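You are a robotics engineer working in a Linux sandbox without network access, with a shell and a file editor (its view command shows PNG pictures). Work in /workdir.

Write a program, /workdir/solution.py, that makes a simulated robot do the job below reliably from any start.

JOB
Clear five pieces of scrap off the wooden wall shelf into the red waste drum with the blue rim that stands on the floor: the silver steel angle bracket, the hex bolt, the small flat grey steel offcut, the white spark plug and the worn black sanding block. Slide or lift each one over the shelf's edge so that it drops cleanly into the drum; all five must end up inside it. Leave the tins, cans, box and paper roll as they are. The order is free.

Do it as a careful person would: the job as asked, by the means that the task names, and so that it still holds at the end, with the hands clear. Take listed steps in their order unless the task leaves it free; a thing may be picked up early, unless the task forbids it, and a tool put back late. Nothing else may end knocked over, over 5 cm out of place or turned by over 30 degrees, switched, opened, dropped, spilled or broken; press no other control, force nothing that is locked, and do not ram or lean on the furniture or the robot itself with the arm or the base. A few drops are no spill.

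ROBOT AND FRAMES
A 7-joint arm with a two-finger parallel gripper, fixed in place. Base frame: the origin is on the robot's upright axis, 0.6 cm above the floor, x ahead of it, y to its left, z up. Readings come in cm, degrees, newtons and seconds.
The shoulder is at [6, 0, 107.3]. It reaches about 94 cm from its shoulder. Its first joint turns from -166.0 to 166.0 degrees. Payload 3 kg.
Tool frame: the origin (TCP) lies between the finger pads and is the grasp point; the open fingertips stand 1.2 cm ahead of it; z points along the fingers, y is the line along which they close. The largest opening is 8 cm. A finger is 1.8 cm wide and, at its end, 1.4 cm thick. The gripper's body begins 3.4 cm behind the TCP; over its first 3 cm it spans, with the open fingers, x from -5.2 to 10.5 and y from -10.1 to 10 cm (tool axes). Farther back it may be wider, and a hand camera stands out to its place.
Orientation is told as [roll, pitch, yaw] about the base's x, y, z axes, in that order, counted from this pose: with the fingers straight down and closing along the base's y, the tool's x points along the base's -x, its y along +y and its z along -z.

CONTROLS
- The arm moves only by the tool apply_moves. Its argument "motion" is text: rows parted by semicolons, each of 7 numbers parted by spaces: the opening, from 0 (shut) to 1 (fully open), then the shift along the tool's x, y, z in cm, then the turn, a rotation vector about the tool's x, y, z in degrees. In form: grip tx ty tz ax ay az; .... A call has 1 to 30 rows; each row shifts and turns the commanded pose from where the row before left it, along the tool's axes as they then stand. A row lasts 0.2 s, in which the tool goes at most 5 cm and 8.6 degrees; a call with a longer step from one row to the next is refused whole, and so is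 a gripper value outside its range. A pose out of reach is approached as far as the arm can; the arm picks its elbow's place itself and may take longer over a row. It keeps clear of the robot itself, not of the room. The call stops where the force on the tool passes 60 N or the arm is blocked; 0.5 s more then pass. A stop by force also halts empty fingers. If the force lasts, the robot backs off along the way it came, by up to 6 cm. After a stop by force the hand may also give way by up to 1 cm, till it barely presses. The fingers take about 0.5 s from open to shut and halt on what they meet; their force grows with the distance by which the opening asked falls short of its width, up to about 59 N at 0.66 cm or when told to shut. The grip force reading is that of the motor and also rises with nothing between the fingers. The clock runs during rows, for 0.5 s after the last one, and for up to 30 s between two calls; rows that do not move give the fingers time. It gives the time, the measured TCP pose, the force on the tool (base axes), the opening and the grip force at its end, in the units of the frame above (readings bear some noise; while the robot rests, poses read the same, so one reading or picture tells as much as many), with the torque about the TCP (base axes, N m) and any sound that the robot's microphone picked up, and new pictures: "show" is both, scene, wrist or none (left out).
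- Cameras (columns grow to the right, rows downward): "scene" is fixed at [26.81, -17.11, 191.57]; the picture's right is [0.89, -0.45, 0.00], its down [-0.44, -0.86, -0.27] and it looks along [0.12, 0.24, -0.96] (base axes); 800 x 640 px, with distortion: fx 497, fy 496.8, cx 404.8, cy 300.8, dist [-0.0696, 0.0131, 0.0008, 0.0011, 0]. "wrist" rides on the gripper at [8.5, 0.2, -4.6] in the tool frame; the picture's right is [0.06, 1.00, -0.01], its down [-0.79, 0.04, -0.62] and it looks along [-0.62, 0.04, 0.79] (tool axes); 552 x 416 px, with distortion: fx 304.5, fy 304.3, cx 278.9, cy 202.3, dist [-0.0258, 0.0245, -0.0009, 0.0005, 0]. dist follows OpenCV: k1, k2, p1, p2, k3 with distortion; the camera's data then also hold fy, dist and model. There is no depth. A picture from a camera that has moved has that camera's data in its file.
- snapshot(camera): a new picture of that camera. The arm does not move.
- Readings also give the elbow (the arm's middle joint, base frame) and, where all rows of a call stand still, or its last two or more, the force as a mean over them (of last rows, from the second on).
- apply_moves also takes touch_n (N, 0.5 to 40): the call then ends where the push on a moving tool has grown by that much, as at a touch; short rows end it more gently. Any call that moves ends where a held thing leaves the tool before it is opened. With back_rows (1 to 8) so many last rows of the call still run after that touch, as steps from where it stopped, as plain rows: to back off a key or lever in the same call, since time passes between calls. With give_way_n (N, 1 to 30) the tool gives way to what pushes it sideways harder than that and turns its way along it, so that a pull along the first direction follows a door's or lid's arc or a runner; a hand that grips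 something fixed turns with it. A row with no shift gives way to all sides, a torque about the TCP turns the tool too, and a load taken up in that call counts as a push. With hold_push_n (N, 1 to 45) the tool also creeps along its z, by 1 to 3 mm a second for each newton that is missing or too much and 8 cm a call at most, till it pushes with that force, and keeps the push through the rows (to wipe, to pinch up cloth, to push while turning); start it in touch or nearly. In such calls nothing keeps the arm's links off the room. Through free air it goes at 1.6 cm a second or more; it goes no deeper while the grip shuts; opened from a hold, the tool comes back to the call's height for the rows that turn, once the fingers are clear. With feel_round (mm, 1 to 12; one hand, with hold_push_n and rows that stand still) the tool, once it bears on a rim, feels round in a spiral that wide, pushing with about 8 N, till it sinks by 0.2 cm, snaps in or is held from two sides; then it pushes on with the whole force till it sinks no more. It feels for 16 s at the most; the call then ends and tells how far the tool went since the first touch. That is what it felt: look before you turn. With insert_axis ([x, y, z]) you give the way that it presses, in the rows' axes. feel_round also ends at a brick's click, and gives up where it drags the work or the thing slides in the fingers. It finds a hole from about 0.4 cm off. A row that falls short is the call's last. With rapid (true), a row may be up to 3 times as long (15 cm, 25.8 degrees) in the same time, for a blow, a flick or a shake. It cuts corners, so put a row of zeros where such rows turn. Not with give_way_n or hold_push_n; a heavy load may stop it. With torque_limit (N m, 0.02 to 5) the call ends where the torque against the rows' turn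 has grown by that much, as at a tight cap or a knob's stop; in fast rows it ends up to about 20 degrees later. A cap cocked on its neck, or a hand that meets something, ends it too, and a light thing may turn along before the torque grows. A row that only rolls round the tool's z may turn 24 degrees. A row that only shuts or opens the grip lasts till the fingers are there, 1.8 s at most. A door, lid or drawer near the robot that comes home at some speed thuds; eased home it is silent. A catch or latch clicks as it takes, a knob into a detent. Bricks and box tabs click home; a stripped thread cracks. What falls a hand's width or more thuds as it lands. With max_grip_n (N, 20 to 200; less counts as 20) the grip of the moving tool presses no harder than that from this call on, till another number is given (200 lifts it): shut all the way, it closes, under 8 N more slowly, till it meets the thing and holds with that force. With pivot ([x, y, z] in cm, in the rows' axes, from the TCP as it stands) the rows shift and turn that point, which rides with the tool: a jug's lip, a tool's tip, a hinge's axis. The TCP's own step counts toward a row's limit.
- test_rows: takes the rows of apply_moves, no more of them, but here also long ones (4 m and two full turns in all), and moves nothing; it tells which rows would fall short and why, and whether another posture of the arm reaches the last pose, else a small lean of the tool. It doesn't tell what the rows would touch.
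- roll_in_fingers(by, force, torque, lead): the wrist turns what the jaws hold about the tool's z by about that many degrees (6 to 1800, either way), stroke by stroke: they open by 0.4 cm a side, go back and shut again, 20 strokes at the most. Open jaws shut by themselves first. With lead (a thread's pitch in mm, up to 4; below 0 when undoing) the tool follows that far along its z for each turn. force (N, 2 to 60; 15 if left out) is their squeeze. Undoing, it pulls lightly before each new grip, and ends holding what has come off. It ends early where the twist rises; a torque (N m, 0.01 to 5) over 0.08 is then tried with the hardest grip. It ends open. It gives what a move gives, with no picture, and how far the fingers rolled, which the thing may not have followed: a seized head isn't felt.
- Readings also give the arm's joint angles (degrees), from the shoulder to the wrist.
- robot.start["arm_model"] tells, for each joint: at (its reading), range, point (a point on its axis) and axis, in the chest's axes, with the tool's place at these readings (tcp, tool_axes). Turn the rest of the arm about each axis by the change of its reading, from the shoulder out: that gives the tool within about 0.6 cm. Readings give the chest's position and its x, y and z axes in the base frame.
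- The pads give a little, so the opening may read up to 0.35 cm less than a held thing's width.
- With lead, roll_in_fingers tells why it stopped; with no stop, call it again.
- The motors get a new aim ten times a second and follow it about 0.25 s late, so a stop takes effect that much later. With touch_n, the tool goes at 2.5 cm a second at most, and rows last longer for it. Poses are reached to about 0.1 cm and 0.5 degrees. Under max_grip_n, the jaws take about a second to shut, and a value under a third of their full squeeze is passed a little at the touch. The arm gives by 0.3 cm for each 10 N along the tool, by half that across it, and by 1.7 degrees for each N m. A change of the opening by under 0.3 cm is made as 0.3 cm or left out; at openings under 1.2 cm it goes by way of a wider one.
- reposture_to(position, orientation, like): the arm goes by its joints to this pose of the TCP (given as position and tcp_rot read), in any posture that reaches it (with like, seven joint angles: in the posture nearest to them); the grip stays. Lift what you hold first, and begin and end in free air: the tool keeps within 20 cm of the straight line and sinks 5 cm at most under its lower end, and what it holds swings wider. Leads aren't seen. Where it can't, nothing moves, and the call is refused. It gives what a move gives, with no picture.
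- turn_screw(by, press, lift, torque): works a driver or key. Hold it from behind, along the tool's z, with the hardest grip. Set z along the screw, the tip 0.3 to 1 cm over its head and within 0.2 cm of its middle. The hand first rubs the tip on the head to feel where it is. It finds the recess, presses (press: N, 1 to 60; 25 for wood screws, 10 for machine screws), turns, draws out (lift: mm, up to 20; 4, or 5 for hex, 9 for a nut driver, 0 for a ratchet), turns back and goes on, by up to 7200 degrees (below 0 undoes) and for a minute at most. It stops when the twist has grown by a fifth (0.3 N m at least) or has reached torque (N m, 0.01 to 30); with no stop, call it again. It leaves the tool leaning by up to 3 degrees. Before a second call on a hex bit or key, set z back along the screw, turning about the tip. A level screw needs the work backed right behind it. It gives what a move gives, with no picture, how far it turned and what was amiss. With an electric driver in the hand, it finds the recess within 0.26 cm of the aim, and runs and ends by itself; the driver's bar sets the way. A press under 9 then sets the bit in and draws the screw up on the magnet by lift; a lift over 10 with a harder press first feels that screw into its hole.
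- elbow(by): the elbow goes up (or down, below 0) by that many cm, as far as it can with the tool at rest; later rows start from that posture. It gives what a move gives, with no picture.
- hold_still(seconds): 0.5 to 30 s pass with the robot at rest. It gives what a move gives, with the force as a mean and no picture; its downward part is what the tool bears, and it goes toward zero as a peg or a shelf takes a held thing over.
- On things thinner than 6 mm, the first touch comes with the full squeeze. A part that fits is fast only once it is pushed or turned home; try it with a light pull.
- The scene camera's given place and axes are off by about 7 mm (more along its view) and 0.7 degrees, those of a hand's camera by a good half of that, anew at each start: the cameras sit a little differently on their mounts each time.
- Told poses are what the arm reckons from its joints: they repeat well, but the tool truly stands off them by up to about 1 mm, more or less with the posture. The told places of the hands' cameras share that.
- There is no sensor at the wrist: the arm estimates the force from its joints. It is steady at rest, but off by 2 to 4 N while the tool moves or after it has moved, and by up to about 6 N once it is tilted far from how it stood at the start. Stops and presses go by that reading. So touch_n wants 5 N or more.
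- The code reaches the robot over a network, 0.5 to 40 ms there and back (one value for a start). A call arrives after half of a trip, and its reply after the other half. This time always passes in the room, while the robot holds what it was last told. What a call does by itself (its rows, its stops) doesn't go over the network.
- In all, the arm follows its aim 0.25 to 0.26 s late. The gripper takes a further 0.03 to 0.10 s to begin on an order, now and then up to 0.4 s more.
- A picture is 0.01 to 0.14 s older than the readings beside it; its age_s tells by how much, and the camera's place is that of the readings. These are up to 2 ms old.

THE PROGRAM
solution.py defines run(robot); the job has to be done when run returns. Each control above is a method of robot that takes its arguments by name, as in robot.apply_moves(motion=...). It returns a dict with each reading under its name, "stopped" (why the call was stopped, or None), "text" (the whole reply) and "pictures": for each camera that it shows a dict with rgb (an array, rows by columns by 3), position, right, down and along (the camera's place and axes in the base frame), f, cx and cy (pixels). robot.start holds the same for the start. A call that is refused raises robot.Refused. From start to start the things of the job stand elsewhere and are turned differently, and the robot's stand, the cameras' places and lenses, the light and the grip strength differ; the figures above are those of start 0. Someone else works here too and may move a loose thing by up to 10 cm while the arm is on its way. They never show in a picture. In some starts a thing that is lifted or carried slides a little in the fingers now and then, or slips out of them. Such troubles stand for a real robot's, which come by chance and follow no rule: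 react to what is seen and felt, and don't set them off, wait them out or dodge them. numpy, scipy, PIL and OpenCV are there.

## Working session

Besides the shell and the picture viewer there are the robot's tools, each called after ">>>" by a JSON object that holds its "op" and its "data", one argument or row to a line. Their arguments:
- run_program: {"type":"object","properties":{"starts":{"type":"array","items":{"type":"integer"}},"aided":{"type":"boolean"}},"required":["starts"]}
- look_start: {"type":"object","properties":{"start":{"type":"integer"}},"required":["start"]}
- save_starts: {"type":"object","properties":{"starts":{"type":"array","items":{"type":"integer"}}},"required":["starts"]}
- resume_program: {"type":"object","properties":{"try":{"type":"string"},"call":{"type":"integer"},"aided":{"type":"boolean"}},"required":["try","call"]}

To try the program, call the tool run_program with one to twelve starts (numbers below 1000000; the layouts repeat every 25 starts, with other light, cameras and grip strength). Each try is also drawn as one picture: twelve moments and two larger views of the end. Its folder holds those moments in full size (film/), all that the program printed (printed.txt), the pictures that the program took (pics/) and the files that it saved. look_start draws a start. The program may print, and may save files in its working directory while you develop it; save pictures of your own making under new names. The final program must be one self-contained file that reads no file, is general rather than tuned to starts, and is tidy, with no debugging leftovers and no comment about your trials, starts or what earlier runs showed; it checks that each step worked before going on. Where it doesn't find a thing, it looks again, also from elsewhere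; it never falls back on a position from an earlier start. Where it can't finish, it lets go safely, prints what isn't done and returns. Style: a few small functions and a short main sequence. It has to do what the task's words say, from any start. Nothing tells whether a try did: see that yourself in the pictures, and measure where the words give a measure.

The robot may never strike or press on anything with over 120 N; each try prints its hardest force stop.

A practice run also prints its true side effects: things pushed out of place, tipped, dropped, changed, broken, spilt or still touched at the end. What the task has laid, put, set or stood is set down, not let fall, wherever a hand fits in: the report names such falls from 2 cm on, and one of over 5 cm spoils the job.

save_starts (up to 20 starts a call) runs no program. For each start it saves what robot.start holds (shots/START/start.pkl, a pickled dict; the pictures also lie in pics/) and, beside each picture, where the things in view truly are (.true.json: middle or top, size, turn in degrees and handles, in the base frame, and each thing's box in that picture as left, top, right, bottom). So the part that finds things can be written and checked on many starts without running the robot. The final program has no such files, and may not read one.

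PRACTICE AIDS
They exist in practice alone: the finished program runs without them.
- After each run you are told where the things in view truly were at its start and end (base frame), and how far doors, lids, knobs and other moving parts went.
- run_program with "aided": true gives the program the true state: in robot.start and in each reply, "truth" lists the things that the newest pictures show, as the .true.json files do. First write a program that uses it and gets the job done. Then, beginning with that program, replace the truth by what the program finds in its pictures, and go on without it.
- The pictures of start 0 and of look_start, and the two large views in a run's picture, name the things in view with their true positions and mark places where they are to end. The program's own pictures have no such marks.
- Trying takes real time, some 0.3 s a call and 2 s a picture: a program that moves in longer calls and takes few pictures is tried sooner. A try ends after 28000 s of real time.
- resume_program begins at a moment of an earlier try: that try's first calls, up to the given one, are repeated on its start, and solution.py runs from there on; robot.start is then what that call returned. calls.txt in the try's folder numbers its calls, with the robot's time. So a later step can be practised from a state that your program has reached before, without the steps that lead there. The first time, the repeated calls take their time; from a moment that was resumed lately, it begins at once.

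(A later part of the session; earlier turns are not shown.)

```bash
cd /workdir; ls runs/003_start0 runs/003_start0/pics runs/003_start0/film; sed -n 2,16p runs/003_start0/printed.txt | cut -c1-1200; cat runs/003_start0/calls.txt | cut -c1-200
```

```text
runs/003_start0:
calls.txt
film
film.png
log.pkl
pics
printed.txt
solution.py

runs/003_start0/film:
00_0s.png
01_3s.png
02_4s.png
03_7s.png
04_8s.png
05_10s.png
06_10s.png
07_13s.png
08_18s.png
09_23s.png
10_23s.png
11_23s.png

runs/003_start0/pics:
000_scene.json
000_scene.png
000_wrist.json
000_wrist.png
002_scene.json
002_scene.png
002_wrist.json
002_wrist.png
003_scene.json
003_scene.png
003_wrist.json
003_wrist.png
004_scene.json
004_scene.png
004_wrist.json
004_wrist.png
005_scene.json
005_scene.png
005_wrist.json
005_wrist.png
006_scene.json
006_scene.png
006_wrist.json
006_wrist.png
007_scene.json
007_scene.png
007_wrist.json
007_wrist.png
008_scene.json
008_scene.png
008_wrist.json
008_wrist.png
009_scene.json
009_scene.png
009_wrist.json
009_wrist.png
010_scene.json
010_scene.png
{'stopped': None, 'text': 'would fall short: row 1 (row 1: the arm is stretched; short by 46.2 cm and 0.0 degrees; no clear posture reaches the last pose from here)', 'would fall short': 'row 1 (row 1: the arm is stretched; short by 46.2 cm and 0.0 degrees; no clear posture reaches the last pose from here)', 'truth': [{'name': 'steel bracket', 'centre': [83.0, 1.1, 93.9], 'size': [14.0, 4.4, 5.0], 'yaw': -20.0, 'tilt': 0, 'foot_top_z': [91.4, 96.4]}, {'name': 'waste drum', 'centre': [45.8, -32.0, 28.7], 'size': [39.6, 38.6, 58.7], 'yaw': 24.0, 'tilt': 0, 'foot_top_z': [-0.6, 58.1]}, {'name': 'hex bolt', 'centre': [68.5, 13.7, 92.3], 'size': [2.1, 2.4, 4.1], 'yaw': -35.0, 'tilt': 98, 'foot_top_z': [90.9, 93.6]}, {'name': 'steel offcut',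 'centre': [62.4, 16.9, 91.5], 'size': [5.2, 2.1, 0.3], 'yaw': 36.0, 'tilt': 0, 'foot_top_z': [91.4, 91.7]}, {'name': 'spark plug', 'centre': [56.4, 31.3, 92.2], 'size': [1.9, 1.6, 8.3], 'yaw': -38.0, 'tilt': 93, 'foot_top_z': [90.7, 93.6]}, {'name': 'sanding block', 'centre': [25.9, 50.4, 93.1], 'size': [12.4, 6.8, 3.4], 'yaw': -89.0, 'tilt': 0, 'foot_top_z': [91.4, 94.8]}], 'pictures': {}}
t: 2.9
position: [45.04, -19.94, 139.95]
tcp_rot: [95.5, -89.9, -120.8]
contact_force: [-0.4, 2.1, 0.0]
wrist_torque: [0.31, -0.02, -0.11]
finger_gap: 8.01
gripper_force: 0.0
joint angles: [-18.4, -43.8, -3.2, 152.2, 13.6, -19.1, -15.0]
elbow: [-9.29, 4.59, 135.79]
joints allow a turn about the tool's z of: [190.0, -270.0]
chest position: [0.0, 0.02, 107.3]
chest axes: [[1.0, 0.0, 0.0], [0.0, 1.0, 0.0], [0.0, 0.0, 1.0]]
t: 4.1
position: [45.07, -20.03, 150.04]
1 0.0 s test_rows
2 2.9 s apply_moves
3 4.1 s apply_moves
4 7.4 s apply_moves
5 8.2 s apply_moves
6 9.9 s apply_moves
7 12.8 s apply_moves
8 17.6 s apply_moves
9 22.6 s apply_moves
10 22.6 s snapshot
```

View /workdir/runs/003_start0/film.png

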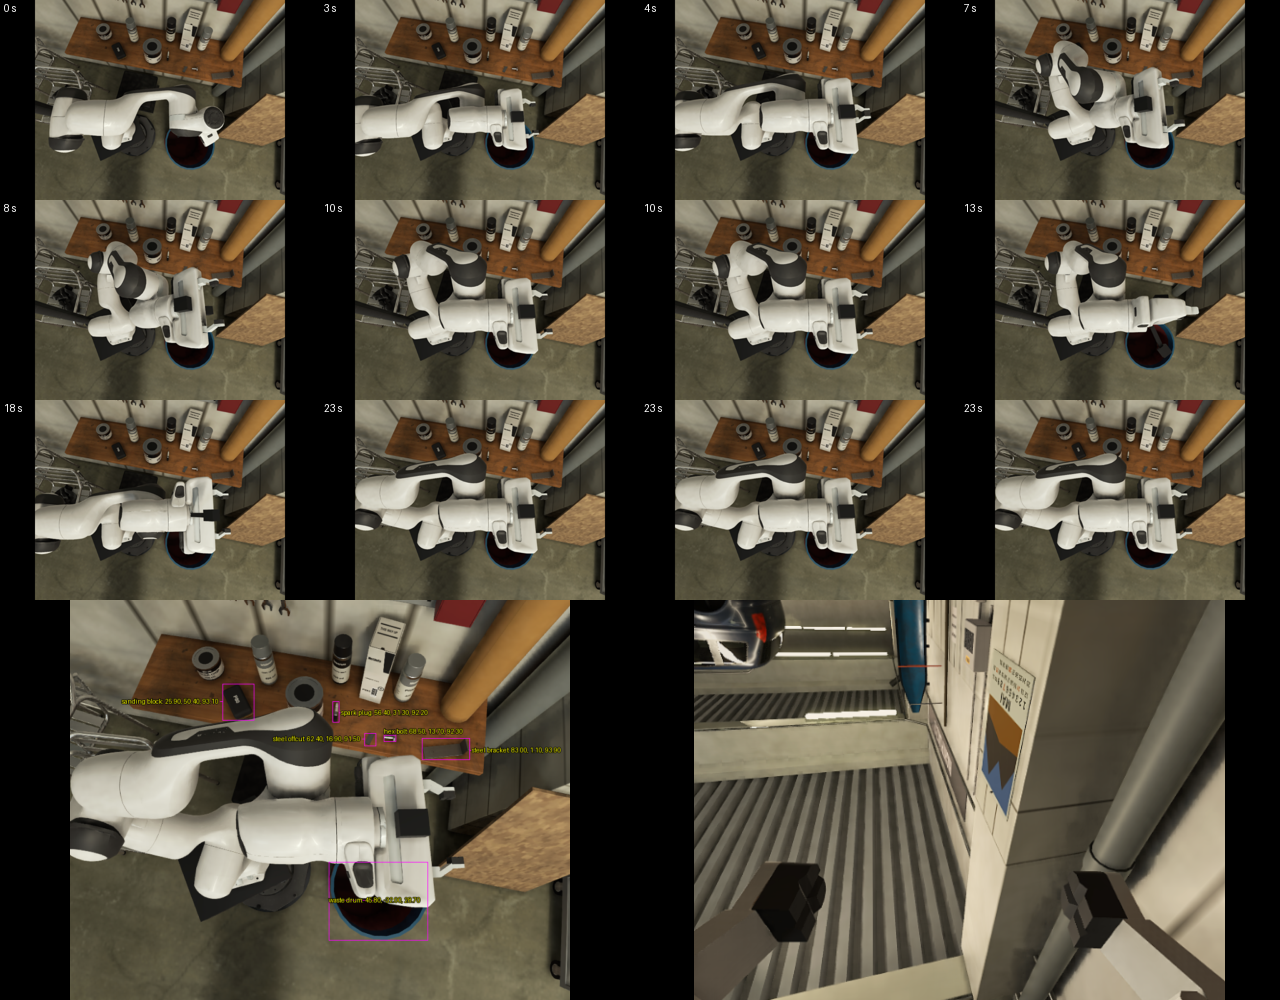

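```bash
cd /workdir; mkdir -p dev; cat > dev/u.py <<'EOF'
import numpy as np, cv2, pickle, json
from scipy.spatial.transform import Rotation as Rot
R0=np.diag([-1.,1,-1])
def pose(r): return np.array(r['position'],float), Rot.from_euler('xyz',r['tcp_rot'],degrees=True).as_matrix()@R0
def proj(c,P):
    P=np.asarray(P,float); M=np.array([c['right'],c['down'],c['along']])
    q=(P-c['position'])@M.T
    x=q[...,0]/q[...,2]; y=q[...,1]/q[...,2]; k1,k2,p1,p2,k3=c['dist']; r2=x*x+y*y
    s=1+r2*(k1+r2*(k2+r2*k3))
    return np.stack([c['f']*(x*s+2*p1*x*y+p2*(r2+2*x*x))+c['cx'], c['fy']*(y*s+p1*(r2+2*y*y)+2*p2*x*y)+c['cy']],-1)
def rect(c,O,U,V,ur,vr,res,img=None):
    u,v=np.meshgrid(np.arange(ur[0],ur[1],res),np.arange(vr[0],vr[1],res))
    uv=proj(c,O+u[...,None]*U+v[...,None]*V).astype(np.float32)
    return cv2.remap(np.ascontiguousarray(c['rgb'][:,:,::-1]) if img is None else img,uv[...,0],uv[...,1],cv2.INTER_CUBIC)
def start(s): return pickle.load(open(f'/workdir/shots/{s}/start.pkl','rb'))
def truth(s): return json.load(open(f'/workdir/shots/{s}/pics/000_scene.true.json'))['things']
EOF
cat > dev/hand.py <<'EOF'
from u import *
L=pickle.load(open('../runs/003_start0/log.pkl','rb'))
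out=[]
for i,ax in ((8,1),(6,0),(7,1),(2,1)):
    r=L[i]; p,R=pose(r)
    im=rect(r['pictures']['scene'],p,R[:,2],R[:,ax],(-30,5),(-14,14),0.05)
    im=(255*(im/255.)**0.7).astype(np.uint8)
    for z in range(-30,5,5):
        x=int((z+30)/.05); cv2.line(im,(x,0),(x,999),(0,255,0),1); cv2.putText(im,str(z),(x,12),0,.5,(0,0,255),1)
    for z in range(-10,14,5):
        x=int((z+14)/.05); cv2.line(im,(0,x),(999,x),(0,255,0),1); cv2.putText(im,str(z),(0,x),0,.5,(0,0,255),1)
    out.append(im); print(R.T@(r['pictures']['scene']['position']-p))
cv2.imwrite('../pics/hand.png',np.vstack([np.hstack(out[:2]),np.hstack(out[2:])]))
for s in range(0,40):
    d=start(s); p,R=pose(d); c=d['pictures']['wrist']; e=d['pictures']['scene']
    print(s,(R.T@(c['position']-p)).round(1),(R.T@c['along']).round(2),(R.T@c['right']).round(2),c['f'],c['rgb'].shape,e['f'],e['position'][2])
EOF
cd dev; python3 hand.py
```

```text
[-41.55905329  -4.85143943 -17.60929371]
[  5.16220019 -41.56322216 -17.71888407]
[ 41.86314493  -2.04793292 -17.5403668 ]
[-41.53253334  -4.93735505 -17.81477194]
0 [ 8.4  0.3 -4.6] [-0.61  0.04  0.79] [ 0.06  1.   -0.01] 304.5 (416, 552, 3) 497.0 191.57
1 [ 9.2  0.1 -4.9] [-0.58 -0.06  0.81] [0.   1.   0.08] 324.8 (416, 552, 3) 504.4 183.95
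2 [ 9.4 -0.3 -5.1] [-0.59 -0.05  0.8 ] [-0.01  1.    0.05] 275.7 (416, 552, 3) 439.3 196.85
3 [ 8.8  0.4 -4.6] [-0.54 -0.05  0.84] [-0.06  1.    0.02] 309.0 (416, 552, 3) 649.8 229.69
4 [ 8.6  0.2 -5.1] [-0.62  0.07  0.78] [ 0.1   1.   -0.01] 260.4 (416, 552, 3) 430.6 183.34
5 [ 8.5  0.4 -4.8] [-0.63 -0.02  0.77] [0.04 1.   0.06] 315.0 (416, 552, 3) 478.9 179.48
6 [ 8.6 -0.1 -4.9] [-0.5  -0.03  0.86] [-0.06  1.    0.01] 285.3 (416, 552, 3) 412.5 190.93
7 [ 8.9 -0.2 -5. ] [-0.53  0.03  0.84] [0.09 1.   0.02] 305.5 (416, 552, 3) 461.1 190.06
8 [ 9.1  0.1 -4.7] [-0.59  0.05  0.81] [ 0.    1.   -0.06] 288.3 (416, 552, 3) 388.0 189.33
9 [ 8.6 -0.5 -4.8] [-0.62 -0.06  0.78] [-0.08  1.    0.01] 288.4 (416, 552, 3) 431.2 191.46
10 [ 8.3 -0.3 -4.6] [-0.49  0.05  0.87] [ 0.08  1.   -0.01] 331.1 (416, 552, 3) 496.3 190.16
11 [ 8.8  0.3 -4.7] [-0.6  -0.01  0.8 ] [-0.03  1.   -0.02] 308.4 (416, 552, 3) 491.9 193.37
12 [ 8.6  0.7 -4.7] [-0.63 -0.01  0.77] [-0.08  0.99 -0.06] 286.1 (416, 552, 3) 483.2 182.01
13 [ 8.7  0.7 -4.7] [-0.56 -0.04  0.83] [-0.    1.    0.05] 294.8 (416, 552, 3) 361.8 185.65
14 [ 9.1  0.6 -4.8] [-0.56 -0.06  0.83] [-0.06  1.    0.03] 305.2 (416, 552, 3) 431.1 191.96
15 [ 9.1  0.3 -4.6] [-0.53 -0.07  0.85] [-0.01  1.    0.07] 290.2 (416, 552, 3) 572.3 189.82
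16 [ 9.1  0.5 -5.2] [-0.5  -0.    0.87] [-0.01  1.   -0.  ] 295.3 (416, 552, 3) 599.9 213.81
17 [ 9.   0.1 -4.8] [-0.61  0.07  0.79] [0.12 0.99 0.01] 253.7 (416, 552, 3) 444.9 190.81
18 [ 8.9  0.1 -5.2] [-0.6  -0.04  0.8 ] [-0.06  1.    0.01] 323.0 (416, 552, 3) 551.1 189.11
19 [ 8.7 -0.4 -4.9] [-0.56 -0.01  0.83] [-0.06  1.   -0.03] 255.4 (416, 552, 3) 388.4 190.81
20 [ 9.1 -0.1 -5.1] [-0.52  0.03  0.85] [-0.07  0.99 -0.08] 269.7 (416, 552, 3) 590.4 224.54
21 [ 8.4 -0.4 -4.6] [-0.5   0.06  0.86] [ 0.1   1.   -0.02] 277.1 (416, 552, 3) 418.0 179.61
22 [ 9.1 -0.1 -4.9] [-0.55  0.04  0.83] [-0.06  0.99 -0.09] 265.1 (416, 552, 3) 572.7 232.28
23 [ 8.4  0.4 -4.7] [-0.57 -0.    0.82] [0.06 1.   0.05] 297.6 (416, 552, 3) 432.1 188.16
24 [ 9.1  0.7 -4.8] [-0.53 -0.04  0.85] [0.06 0.99 0.09] 297.6 (416, 552, 3) 420.1 181.65
25 [ 8.6 -0.  -4.8] [-0.57  0.05  0.82] [-0.02  1.   -0.08] 287.4 (416, 552, 3) 385.3 187.3
26 [ 8.9  0.6 -4.9] [-0.58 -0.    0.82] [-0.02  1.   -0.01] 262.1 (416, 552, 3) 477.3 181.46
27 [ 8.8  0.2 -4.8] [-0.57  0.02  0.82] [-0.03  1.   -0.05] 275.8 (416, 552, 3) 395.0 195.44
28 [ 9.2  0.4 -4.8] [-0.62 -0.03  0.79] [-0.02  1.    0.02] 291.5 (416, 552, 3) 457.6 193.12
29 [ 8.8  0.5 -4.6] [-0.59 -0.06  0.81] [0.03 0.99 0.1 ] 301.4 (416, 552, 3) 502.4 185.76
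30 [ 9.1 -0.5 -5. ] [-0.62  0.05  0.78] [-0.02  1.   -0.08] 302.6 (416, 552, 3) 448.1 185.15
31 [ 9.4 -0.1 -5.2] [-0.54  0.03  0.84] [0.08 1.   0.02] 325.7 (416, 552, 3) 469.2 189.31
32 [ 8.8  0.3 -5.2] [-0.49 -0.04  0.87] [-0.08  1.    0.  ] 290.9 (416, 552, 3) 453.0 194.82
33 [ 8.8 -0.4 -4.8] [-0.6   0.07  0.8 ] [ 0.05  1.   -0.05] 292.9 (416, 552, 3) 439.1 184.74
34 [ 9.2  0.2 -5. ] [-0.55  0.03  0.83] [0.06 1.   0.  ] 314.9 (416, 552, 3) 470.3 190.36
35 [ 8.4 -0.4 -4.7] [-0.62  0.02  0.78] [0.06 1.   0.02] 280.7 (416, 552, 3) 388.3 187.56
36 [ 9.1  0.3 -4.9] [-0.56 -0.05  0.83] [0.01 1.   0.07] 305.0 (416, 552, 3) 437.8 194.8
37 [ 8.9  0.4 -4.8] [-0.61  0.05  0.79] [ 0.07  1.   -0.01] 291.7 (416, 552, 3) 489.2 180.65
38 [ 9.2  0.  -4.9] [-0.59 -0.03  0.81] [-0.04  1.    0.  ] 255.0 (416, 552, 3) 399.8 190.2
39 [ 8.5  0.7 -4.8] [-0.48 -0.07  0.87] [-0.11  0.99  0.01] 323.3 (416, 552, 3) 524.8 190.79
```

View /workdir/pics/hand.png

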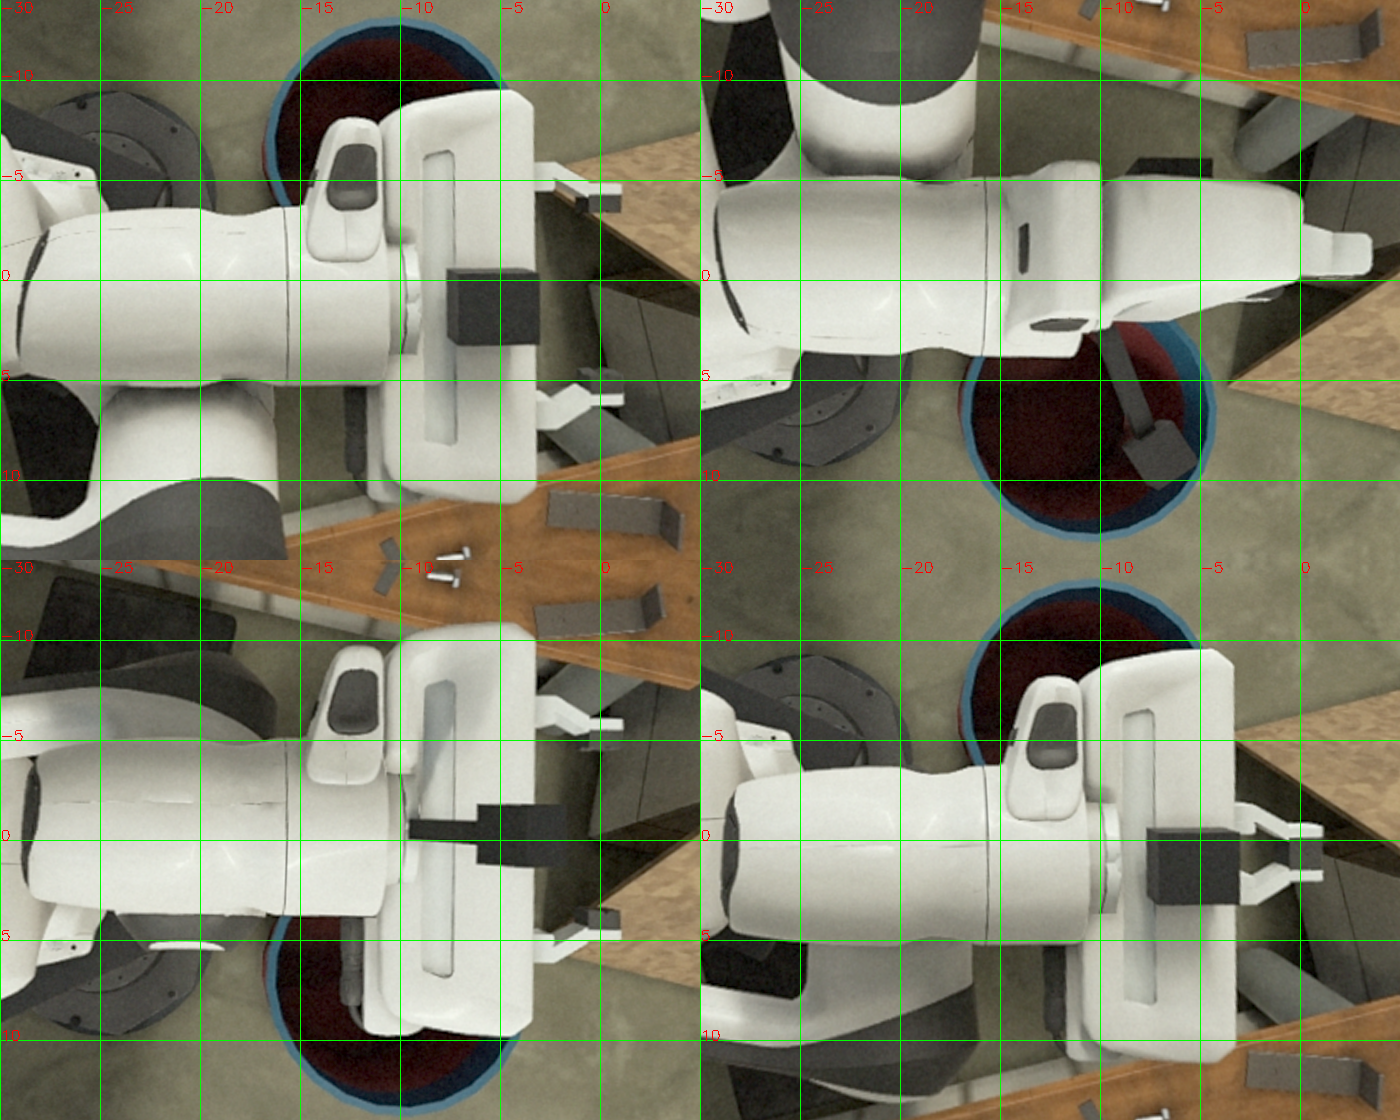

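```bash
cd /workdir/dev
cat > shelf0.py <<'EOF'
from u import *
def warm(rgb):
    g=cv2.GaussianBlur(rgb.astype(np.float32),(0,0),0.8)+6
    return np.log(g[...,0]/g[...,2])
outs=[]
for s in range(25):
    d=start(s); c=d['pictures']['scene']; T={t['name']:t for t in truth(s)}
    h=T['steel bracket']['foot_top_z'][0]
    w=warm(c['rgb']); g=np.median(w)
    W=rect(c,np.array([0,0,h]),np.array([1.,0,0]),np.array([0,1.,0]),(-50,130),(-110,130),0.25,w-g)
    b=np.array(T['hex bolt']['centre'][:2]); ij=((b+[50,110])/.25).astype(int)
    lv=np.median(W[ij[1]-20:ij[1]+20,ij[0]-20:ij[0]+20])
    m=cv2.morphologyEx((W>lv/2).astype(np.uint8),cv2.MORPH_OPEN,np.ones((5,5)))
    # direction by sharpest projection profile
    y,x=np.nonzero(m); P=np.c_[x,y]*.25-[50,110]
    P=P[np.linalg.norm(P-T['spark plug']['centre'][:2],axis=1)<60]
    best=[]
    for a in np.arange(-10,60,.1):
        n=np.array([np.cos(np.radians(a)),np.sin(np.radians(a))]); hh=np.histogram(P@n+np.random.uniform(-.12,.12,len(P)),np.arange(20,100,.25))[0]
        k=np.convolve(hh,[1,1,-1,-1],'same'); best.append((k.max(),a,20+.25*k.argmax()))
    _,a,o=max(best); n=np.array([np.cos(np.radians(a)),np.sin(np.radians(a)),0]); u=np.array([n[1],-n[0],0])
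    W=rect(c,n*o+[0,0,h],u,n,(-90,90),(-5,45),.25,w-g)>lv/2
    row=W[24:36].mean(0)>.5; xs=np.nonzero(cv2.morphologyEx(row.astype(np.uint8)[None],cv2.MORPH_OPEN,np.ones((1,25)))[0])[0]*.25-90
    i0=int((xs[0]+90)/.25); col=np.nonzero(W[:,i0+8:i0+40].mean(1)>.5)[0]*.25-5
    print(s,'g %.2f lv %.2f a %.1f off %.1f u %.1f..%.1f L %.1f D %.1f'%(g,lv,a,o,xs[0],xs[-1],xs[-1]-xs[0],col[-1]),' '.join('%s(%.0f,%.0f)'%(k.split()[-1][:4],np.dot(t['centre'],u)-xs[0],np.dot(t['centre'],n)-o) for k,t in T.items()))
    outs.append(rect(c,n*o+[0,0,h]+u*xs[0],u,-n,(-5,145),(-42,4),.25))
cv2.imwrite('../pics/tops.png',np.vstack([np.hstack(outs[i:i+3]) for i in range(0,24,3)]))
EOF
python3 shelf0.py
```

```text
0 g 0.29 lv 0.72 a 51.1 off 46.8 u -52.2..78.8 L 131.0 D 34.2 brac(116,6) drum(108,-43) bolt(97,7) offc(90,6) plug(76,13) bloc(41,9)
1 g 0.21 lv 0.67 a 48.4 off 57.2 u -59.8..60.8 L 120.5 D 34.2 brac(97,19) drum(94,-25) bolt(87,9) offc(96,4) plug(66,5) bloc(40,9) tin(59,14)
2 g 0.08 lv 0.65 a 48.8 off 47.2 u -70.8..60.0 L 130.8 D 33.5 brac(106,8) drum(115,-39) bolt(94,12) offc(105,20) plug(74,7) bloc(32,10) tin(65,20) can(76,26) box(85,28) can(97,23)
3 g 0.11 lv 0.63 a 2.6 off 53.2 u -68.0..64.8 L 132.8 D 33.8 brac(112,18) drum(113,-29) bolt(100,7) offc(105,18) plug(79,14) bloc(40,29) can(51,19) tin(67,11) span(31,32) can(73,25) tin(21,14)
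4 g 0.20 lv 0.67 a 44.5 off 49.2 u -72.2..58.8 L 131.0 D 33.0 brac(110,21) drum(107,-17) bolt(97,7) offc(92,13) plug(76,11) bloc(35,5)
5 g 0.04 lv 0.68 a 48.9 off 46.5 u -33.8..63.5 L 97.2 D 34.5 brac(73,12) drum(78,-7) bolt(63,7) offc(61,2) plug(43,4) bloc(7,9) tin(35,16) can(14,24) span(0,31) can(38,28) box(54,23)
6 g 0.19 lv 0.61 a 45.6 off 48.5 u -72.0..60.0 L 132.0 D 33.8 brac(108,15) drum(106,-16) bolt(97,5) offc(101,0) plug(78,3) bloc(40,19) tin(67,17) can(51,16) box(88,20) can(77,28) span(35,29) can(99,26)
7 g 0.15 lv 0.72 a 6.7 off 50.2 u -66.5..62.0 L 128.5 D 33.0 brac(123,10) drum(121,-16) bolt(96,6) offc(107,16) plug(75,13) bloc(28,3) tin(62,9) box(88,25) can(97,22) can(76,29)
8 g 0.15 lv 0.62 a 37.9 off 50.8 u -64.8..65.2 L 130.0 D 33.2 brac(121,15) drum(120,-4) bolt(96,9) offc(92,3) plug(76,13) bloc(38,6) tin(58,12) can(72,23) box(87,24) can(52,26) can(97,22)
9 g 0.17 lv 0.65 a 42.7 off 55.8 u -73.2..60.2 L 133.5 D 34.0 brac(107,15) drum(115,-25) bolt(97,7) offc(87,12) plug(77,3) bloc(42,16)
10 g 0.14 lv 0.50 a 46.8 off 55.2 u -67.8..63.0 L 130.8 D 33.5 brac(110,24) drum(115,-4) bolt(98,7) offc(106,4) plug(76,12) bloc(40,8) box(85,21)
11 g 0.17 lv 0.57 a 46.5 off 47.8 u -70.5..61.5 L 132.0 D 34.5 brac(126,5) drum(119,-42) bolt(97,8) offc(103,4) plug(77,4) bloc(43,11) tin(68,14) box(86,19) span(40,30) can(74,29) can(53,26) can(99,22)
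12 g 0.05 lv 0.55 a 45.0 off 47.2 u -43.2..54.0 L 97.2 D 15.8 brac(98,8) drum(85,-31) bolt(72,6) offc(44,2) plug(52,3) bloc(21,6) box(63,18) roll(98,25) can(73,27) can(50,21)
13 g 0.23 lv 0.53 a 41.0 off 58.2 u -62.2..68.5 L 130.8 D 33.2 brac(121,11) drum(103,-40) bolt(97,6) offc(106,22) plug(76,3) bloc(39,7) tin(66,14) box(84,17) can(51,21) span(49,29) can(77,28)
14 g 0.24 lv 0.63 a 41.9 off 55.8 u -69.5..55.0 L 124.5 D 33.5 brac(124,6) drum(118,-31) bolt(95,8) offc(104,20) plug(76,4) bloc(41,11) can(97,21) box(86,25) can(76,20) tin(67,12) roll(122,22)
15 g 0.06 lv 0.58 a 47.8 off 45.2 u -44.8..87.5 L 132.2 D 34.0 brac(110,22) drum(92,-35) bolt(100,9) offc(91,14) plug(78,5) bloc(43,12)
16 g 0.23 lv 0.59 a 44.2 off 56.2 u -54.2..63.5 L 117.8 D 34.0 brac(104,10) drum(78,-17) bolt(84,8) offc(83,3) plug(64,13) bloc(25,15)
17 g 0.16 lv 0.53 a 39.9 off 20.0 u 48.8..89.8 L 41.0 D 44.8 brac(35,-16) drum(7,-24) bolt(17,-1) offc(22,-14) plug(6,17) bloc(-13,50) tin(-1,24) can(-5,37)
18 g 0.13 lv 0.67 a 39.7 off 53.2 u -69.8..61.8 L 131.5 D 34.2 brac(90,6) drum(100,-17) bolt(98,10) offc(99,18) plug(78,6) bloc(41,22) tin(67,11) can(52,18)
19 g 0.26 lv 0.71 a 38.3 off 55.5 u -64.8..69.0 L 133.8 D 35.0 brac(119,11) drum(106,-40) bolt(101,7) offc(95,14) plug(80,4) bloc(43,6)
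20 g 0.13 lv 0.52 a 40.6 off 52.2 u -73.2..60.0 L 133.2 D 34.0 brac(116,10) drum(111,-20) bolt(98,7) offc(101,15) plug(78,5) bloc(42,21) box(88,26) tin(67,17) can(99,24)
21 g 0.09 lv 0.66 a 40.2 off 52.2 u -64.5..65.0 L 129.5 D 34.5 brac(110,11) drum(96,-0) bolt(94,8) offc(83,5) plug(73,13) bloc(34,8)
22 g 0.34 lv 0.80 a 48.6 off 40.5 u -49.8..75.2 L 125.0 D 34.0 brac(128,8) drum(95,-42) bolt(97,7) offc(106,19) plug(77,4) bloc(39,14) tin(65,18) can(52,15) box(82,22) can(73,26) span(45,31) can(99,21)
23 g 0.23 lv 0.68 a 49.3 off 49.5 u -63.5..64.0 L 127.5 D 33.8 brac(115,10) drum(95,-19) bolt(92,7) offc(106,6) plug(72,13) bloc(44,10) tin(59,13) span(30,31) can(69,24) can(52,26) box(81,21) belt(49,30)
24 g -0.01 lv 0.53 a 44.8 off 52.0 u -56.8..64.5 L 121.2 D 34.8 brac(102,11) drum(85,-13) bolt(85,8) offc(81,6) plug(65,4) bloc(32,7)
```

View /workdir/pics/tops.png

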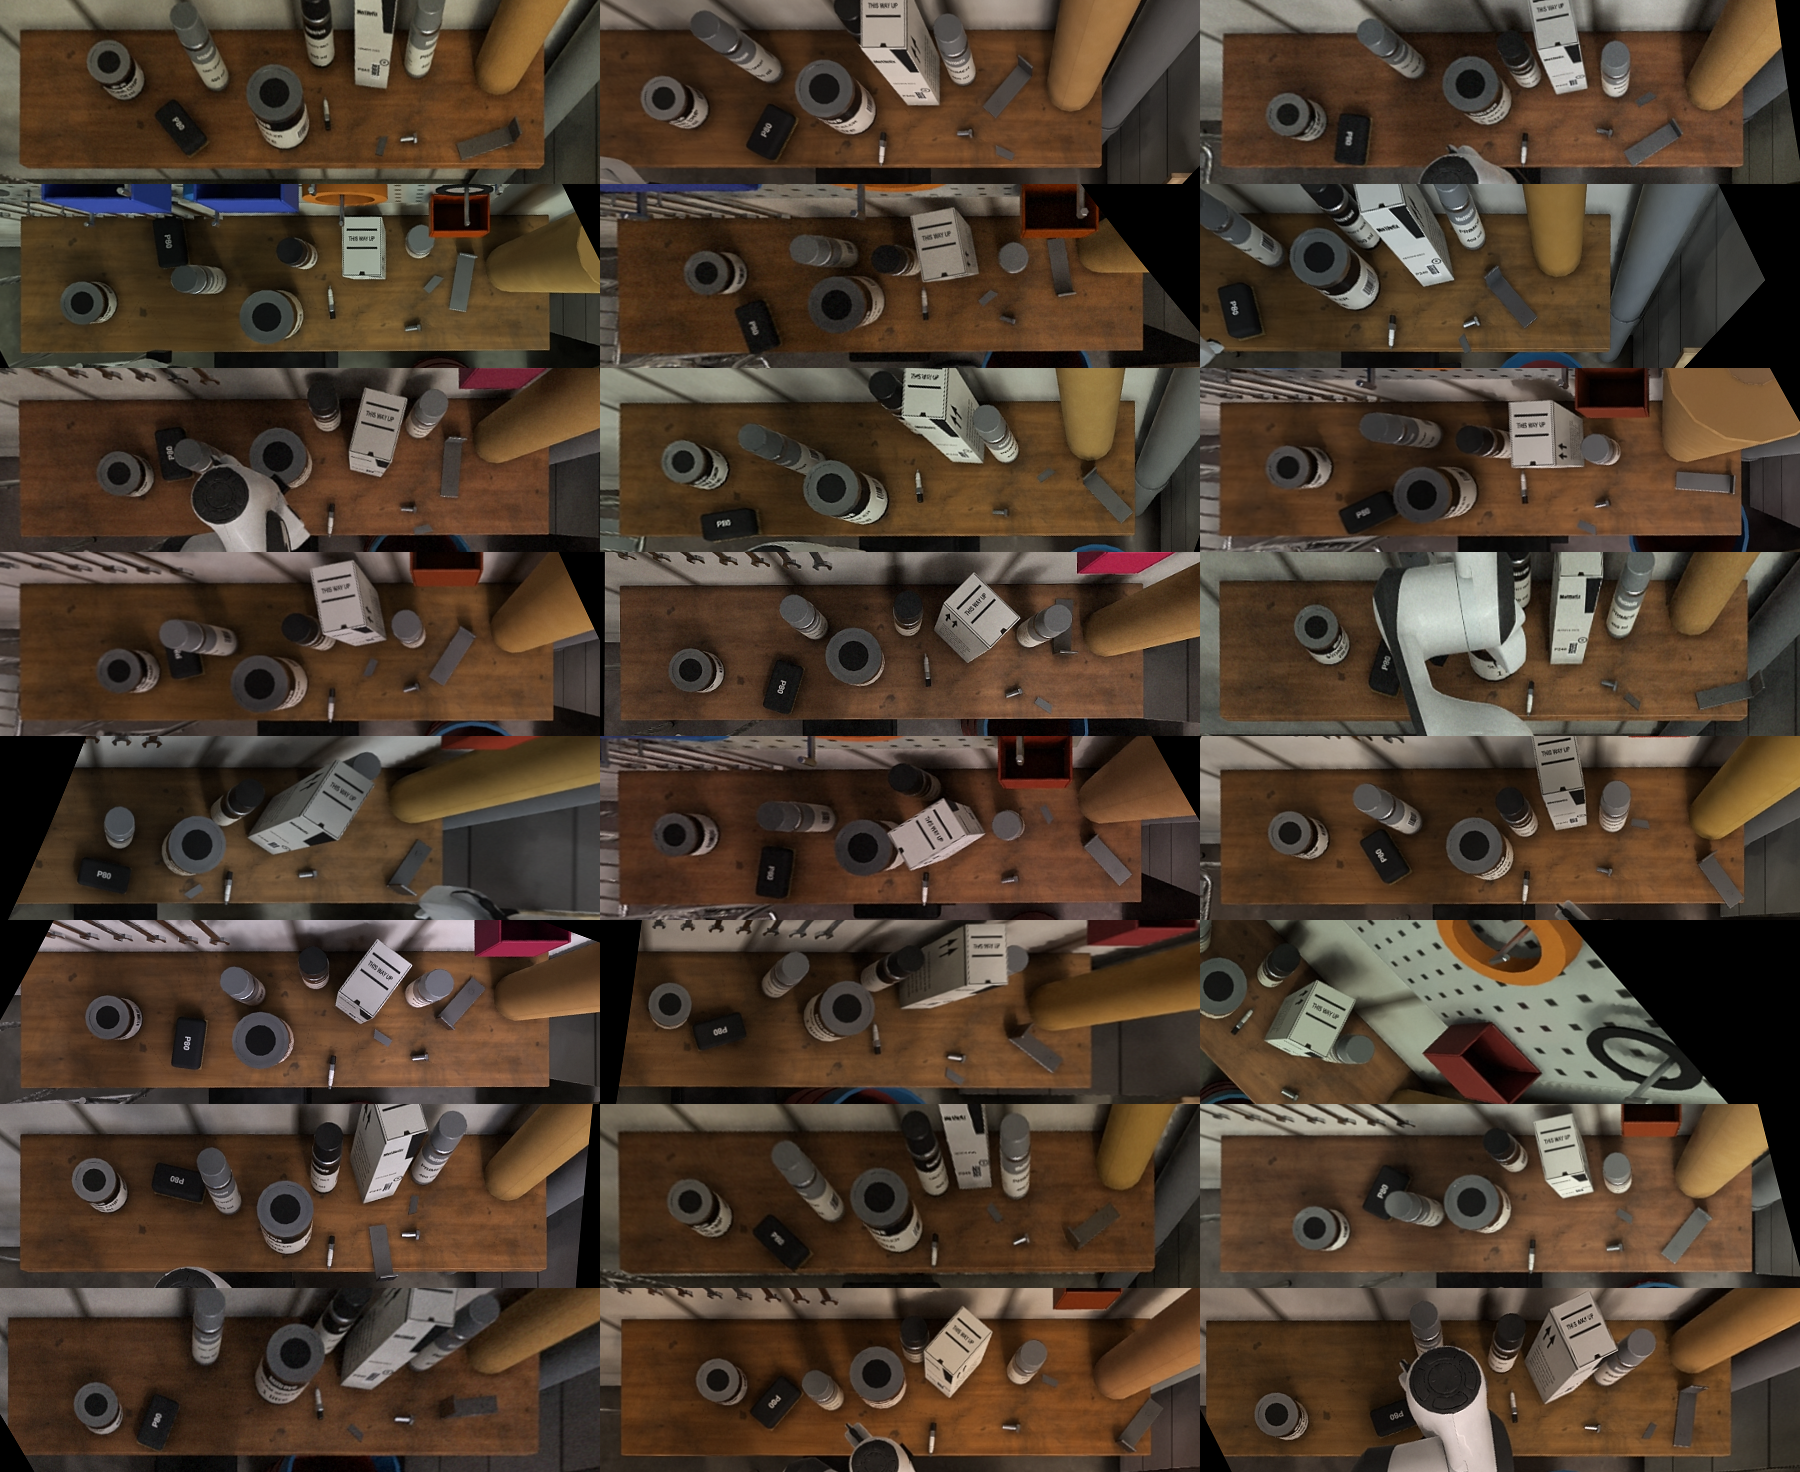

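```bash
cd /workdir/dev; cat > a_base.py <<'EOF'
import cv2
import numpy as np
from scipy.optimize import least_squares
from scipy.spatial.transform import Rotation

UP = np.array([0.0, 0.0, 1.0])
FINGERS_DOWN = np.diag([-1.0, 1.0, -1.0])
SHELF_LENGTH, SHELF_DEPTH, SHELF_NOMINAL_HEIGHT = 131.5, 34.0, 92.0


def unit(v):
    v = np.asarray(v, float)
    return v / np.linalg.norm(v, axis=-1, keepdims=True)


def turn(axes, angles):
    return Rotation.from_euler(axes, angles, degrees=True).as_matrix()


def grid(*ranges):
    return np.stack(np.meshgrid(*ranges, indexing="ij"), -1).reshape(-1, len(ranges)).astype(float)


def climb(score, x, steps, halvings):
    """Pattern search for a maximum of score; returns the place and the value."""
    x, steps = np.array(x, float), np.array(steps, float)
    best = score(x)
    for _ in range(halvings):
        for _ in range(12):
            before = best
            for step in np.vstack([np.diag(steps), -np.diag(steps)]):
                value = score(x + step) if step.any() else best
                if value > best:
                    x, best = x + step, value
            if best == before:
                break
        steps /= 2
    return x, best


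class Arm:
    def __init__(self, start):
        model = start["arm_model"]
        chest, axes = np.array(start["chest position"]), np.array(start["chest axes"])
        self.at, self.range = np.array(model["at"]), np.array(model["range"])
        self.points = chest + np.array(model["point"]) @ axes
        self.axes = unit(np.array(model["axis"]) @ axes)
        self.tcp = chest + np.array(model["tcp"]) @ axes
        self.tool_axes = Rotation.from_matrix((np.array(model["tool_axes"]) @ axes).T).as_matrix()

    def links(self, q):
        R, t, motions = np.eye(3)[None], np.zeros((1, 3)), []
        for angle, axis, point in zip(np.radians(q - self.at).T, self.axes, self.points):
            pivot = t + R @ point
            R = R @ Rotation.from_rotvec(angle[:, None] * axis).as_matrix()
            t = pivot - R @ point
            motions.append((R, t))
        return motions

    def tool(self, q):
        R, t = self.links(q)[-1]
        return t + R @ self.tcp, R @ self.tool_axes

    def solve(self, p, R, seed, rounds=25, pull=0.3):
        q = np.array(np.broadcast_to(seed, (len(p), 7)), float)
        for k in range(rounds + 1):
            motions = self.links(q)
            at = motions[-1][1] + motions[-1][0] @ self.tcp
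            twist = Rotation.from_matrix(R @ (motions[-1][0] @ self.tool_axes).transpose(0, 2, 1)).as_rotvec()
            miss = np.hstack([p - at, 30 * twist])
            if k == rounds:
                return q, np.linalg.norm(miss, axis=1) < 0.1
            J = np.stack([np.hstack([np.cross(M @ a, at - t - M @ c), 30 * M @ a])
                          for (M, t), a, c in zip(motions, self.axes, self.points)], -1)
            rest = np.zeros_like(q)
            rest[:, 2] = -pull * np.radians(q[:, 2]) * (k < rounds - 4)
            miss -= (J @ rest[..., None])[..., 0]
            step = rest + (J.transpose(0, 2, 1) @ np.linalg.solve(J @ J.transpose(0, 2, 1) + np.eye(6), miss[..., None]))[..., 0]
            step /= np.maximum(1, np.abs(step).max(1, keepdims=True) / 0.5)
            q = np.clip(q + np.degrees(step), self.range[:, 0] + 8, self.range[:, 1] - 8)


class View:
    def __init__(self, picture):
        self.rgb = picture["rgb"]
        self.axes = np.array([picture["right"], picture["down"], picture["along"]], float)
        self.origin = np.array(picture["position"], float)
        self.focal = np.array([picture["f"], picture.get("fy", picture["f"])])
        self.centre = np.array([picture["cx"], picture["cy"]])
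        self.dist = np.array(picture.get("dist", np.zeros(5)), float)

    def pixels(self, points):
        local = (points - self.origin) @ self.axes.T
        xy = np.clip(local[..., :2] / np.maximum(local[..., 2:], 0.1), -3, 3)
        x, y = xy[..., 0], xy[..., 1]
        r2 = np.minimum(x * x + y * y, 2.5)
        k1, k2, p1, p2, k3 = self.dist
        radial = 1 + r2 * (k1 + r2 * (k2 + r2 * k3))
        bent = [x * radial + 2 * p1 * x * y + p2 * (r2 + 2 * x * x), y * radial + 2 * p2 * x * y + p1 * (r2 + 2 * y * y)]
        return np.stack(bent, -1) * self.focal + self.centre

    def sample(self, image, points):
        uv = self.pixels(points).astype(np.float32)
        return cv2.remap(image, uv, None, cv2.INTER_LINEAR)


def rough_shelf(view):
    logs = np.log(cv2.GaussianBlur(view.rgb.astype(np.float32), (0, 0), 1.0) + 4)
    red, yellow = logs[..., 0] - logs[..., 1], logs[..., 1] - logs[..., 2]
    red -= np.median(red); yellow -= np.median(yellow)
    wood = np.where((red + yellow > 0.3) & (red > 0.08) & (yellow > 0.05), 1, -1).astype(np.float32)
    u, v = np.arange(-130, 130.0), np.arange(0, 130.0)
    flat = grid(u, v, [SHELF_NOMINAL_HEIGHT]).reshape(len(u), len(v), 3)
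    best = (-np.inf,)
    for yaw in np.arange(-180, 180, 1.0):
        R = turn("z", yaw)
        top = view.sample(wood, flat @ R.T)
        inner, outer = (cv2.boxFilter(top, -1, (int(SHELF_DEPTH) + m | 1, int(SHELF_LENGTH) + m | 1), normalize=False, borderType=cv2.BORDER_CONSTANT) for m in (0, 10))
        score = (1.5 * inner - 0.5 * outer) / (SHELF_DEPTH * SHELF_LENGTH)
        i, j = np.unravel_index(score.argmax(), score.shape)
        if score[i, j] > best[0]:
            best = score[i, j], yaw, R @ (flat[i, j] - [SHELF_LENGTH / 2, SHELF_DEPTH / 2, 0])
    return best
EOF
cat > t1.py <<'EOF'
from u import start,truth
from a_base import *
import time
for s in range(40):
    d=start(s); t=time.time(); sc,yaw,o=rough_shelf(View(d['pictures']['scene'])); print(s,round(float(sc),2),yaw+90,(turn('z',yaw).T@o).round(0)[:2],end=' | ')
print(time.time()-t)
EOF
python3 t1.py
cat > x_survey.py <<'EOF'

import pickle
def pose(r): return np.array(r['position'],float), turn('xyz',r['tcp_rot'])@FINGERS_DOWN
def follow(robot,r,P,Rs,grip,log,**kw):
    i=0
    while i<len(P):
        p,R=pose(r); rows=[]
        for p1,R1 in zip(P[i:i+29],Rs[i:i+29]):
            rows.append([grip,*(R.T@(p1-p)),*Rotation.from_matrix(R.T@R1).as_rotvec(degrees=True)]); p,R=p1,R1
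        rows.append([grip,0,0,0,0,0,0])
        r=robot.apply_moves(motion=';'.join(' '.join('%.4f'%v for v in x) for x in rows),**(kw if i+29>=len(P) else {}))
        r['path']=(P[i:i+29],Rs[i:i+29]); log.append(r); i+=29
        if r['stopped']: print('STOP',r['stopped'])
    return r
def joint_move(robot,r,arm,q1,log,**kw):
    q0=np.array(r['joint angles'])
    for n in range(1,200):
        P,Rs=arm.tool(np.linspace(q0,q1,n+1))
        if np.linalg.norm(np.diff(P,axis=0),axis=1).max()<4 and np.degrees(Rotation.from_matrix(Rs[1:]@Rs[:-1].transpose(0,2,1)).magnitude().max())<7.5: break
    return follow(robot,r,P[1:],Rs[1:],1,log,**kw)
def run(robot):
    r=robot.start; log=[r]; arm=Arm(r)
    sc,yaw,o=rough_shelf(View(r['pictures']['scene'])); S=turn('z',yaw)
    p,R=pose(r); w=View(r['pictures']['wrist']); cp=R.T@(w.origin-p); cR=R.T@w.axes.T
    l=S.T@(p-o); l1=np.array([l[0],min(l[1],-8),max(l[2],30)])
    r=follow(robot,r,o+np.linspace(l,l1,8)[1:]@S.T,np.array([R]*7),1,log)
    for eye,at,up in [((10,-14,32),(35,15,0),0),((45,-12,38),(28,14,0),1),((55,-18,30),(75,15,0),1),((85,-12,40),(62,14,0),0),((90,-18,28),(108,14,0),0),((118,-12,34),(102,14,0),1),((95,-30,35),(105,-20,-35),1)]:
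        eye=o+S@eye; at=o+S@at
        for k in np.arange(0,1,.05):
            e=eye+k*(o+S@[70,-15,32]-eye); z=unit(at-e); x=unit(np.cross(S[:,1] if up else UP,z)); C=np.c_[x,np.cross(z,x),z]
            R=C@cR.T; p=e-R@cp; az=np.degrees(np.arctan2(p[1],p[0]-6))
            q,ok=arm.solve(p[None],R[None],[az,0,0,100,0,80,0])
            if ok[0] and q[0,3]>45: break
        r=joint_move(robot,r,arm,q[0],log,show='both')
        print(k,q[0].round(0),r['joint angles'],(pose(r)[0]-p).round(2))
    pickle.dump(log,open('log.pkl','wb'))
EOF
cat a_base.py x_survey.py > ../solution.py
```

```text
0 0.72 51.0 [-53.  47.] | 1 0.63 49.0 [-70.  57.] | 2 0.65 50.0 [-69.  47.] | 3 0.73 3.0 [-68.  53.] | 4 0.68 45.0 [-73.  49.] | 5 0.47 49.0 [-68.  47.] | 6 0.56 46.0 [-72.  49.] | 7 0.63 8.0 [-67.  50.] | 8 0.59 38.0 [-66.  51.] | 9 0.68 43.0 [-73.  56.] | 10 0.69 47.0 [-68.  55.] | 11 0.46 47.0 [-70.  48.] | 12 0.4 45.0 [-70.  48.] | 13 0.65 42.0 [-62.  58.] | 14 0.7 42.0 [-70.  56.] | 15 0.71 48.0 [-44.  45.] | 16 0.56 44.0 [-67.  56.] | 17 0.69 -6.0 [-67.  52.] | 18 0.69 40.0 [-69.  53.] | 19 0.67 38.0 [-66.  56.] | 20 0.71 40.0 [-75.  52.] | 21 0.64 40.0 [-68.  52.] | 22 0.72 48.0 [-51.  41.] | 23 0.48 49.0 [-67.  50.] | 24 0.55 45.0 [-67.  52.] | 25 0.66 52.0 [-54.  47.] | 26 0.58 48.0 [-72.  57.] | 27 0.71 49.0 [-74.  50.] | 28 0.66 3.0 [-65.  55.] | 29 0.67 44.0 [-73.  49.] | 30 0.65 48.0 [-69.  47.] | 31 0.44 45.0 [-72.  46.] | 32 0.7 7.0 [-68.  48.] | 33 0.72 -19.0 [-140.   62.] | 34 0.67 44.0 [-72.  54.] | 35 0.61 47.0 [-68.  55.] | 36 0.63 46.0 [-69.  48.] | 37 0.33 45.0 [-70.  44.] | 38 0.67 42.0 [-65.  58.] | 39 0.62 42.0 [-72.  56.] | 0.4819977283477783
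```

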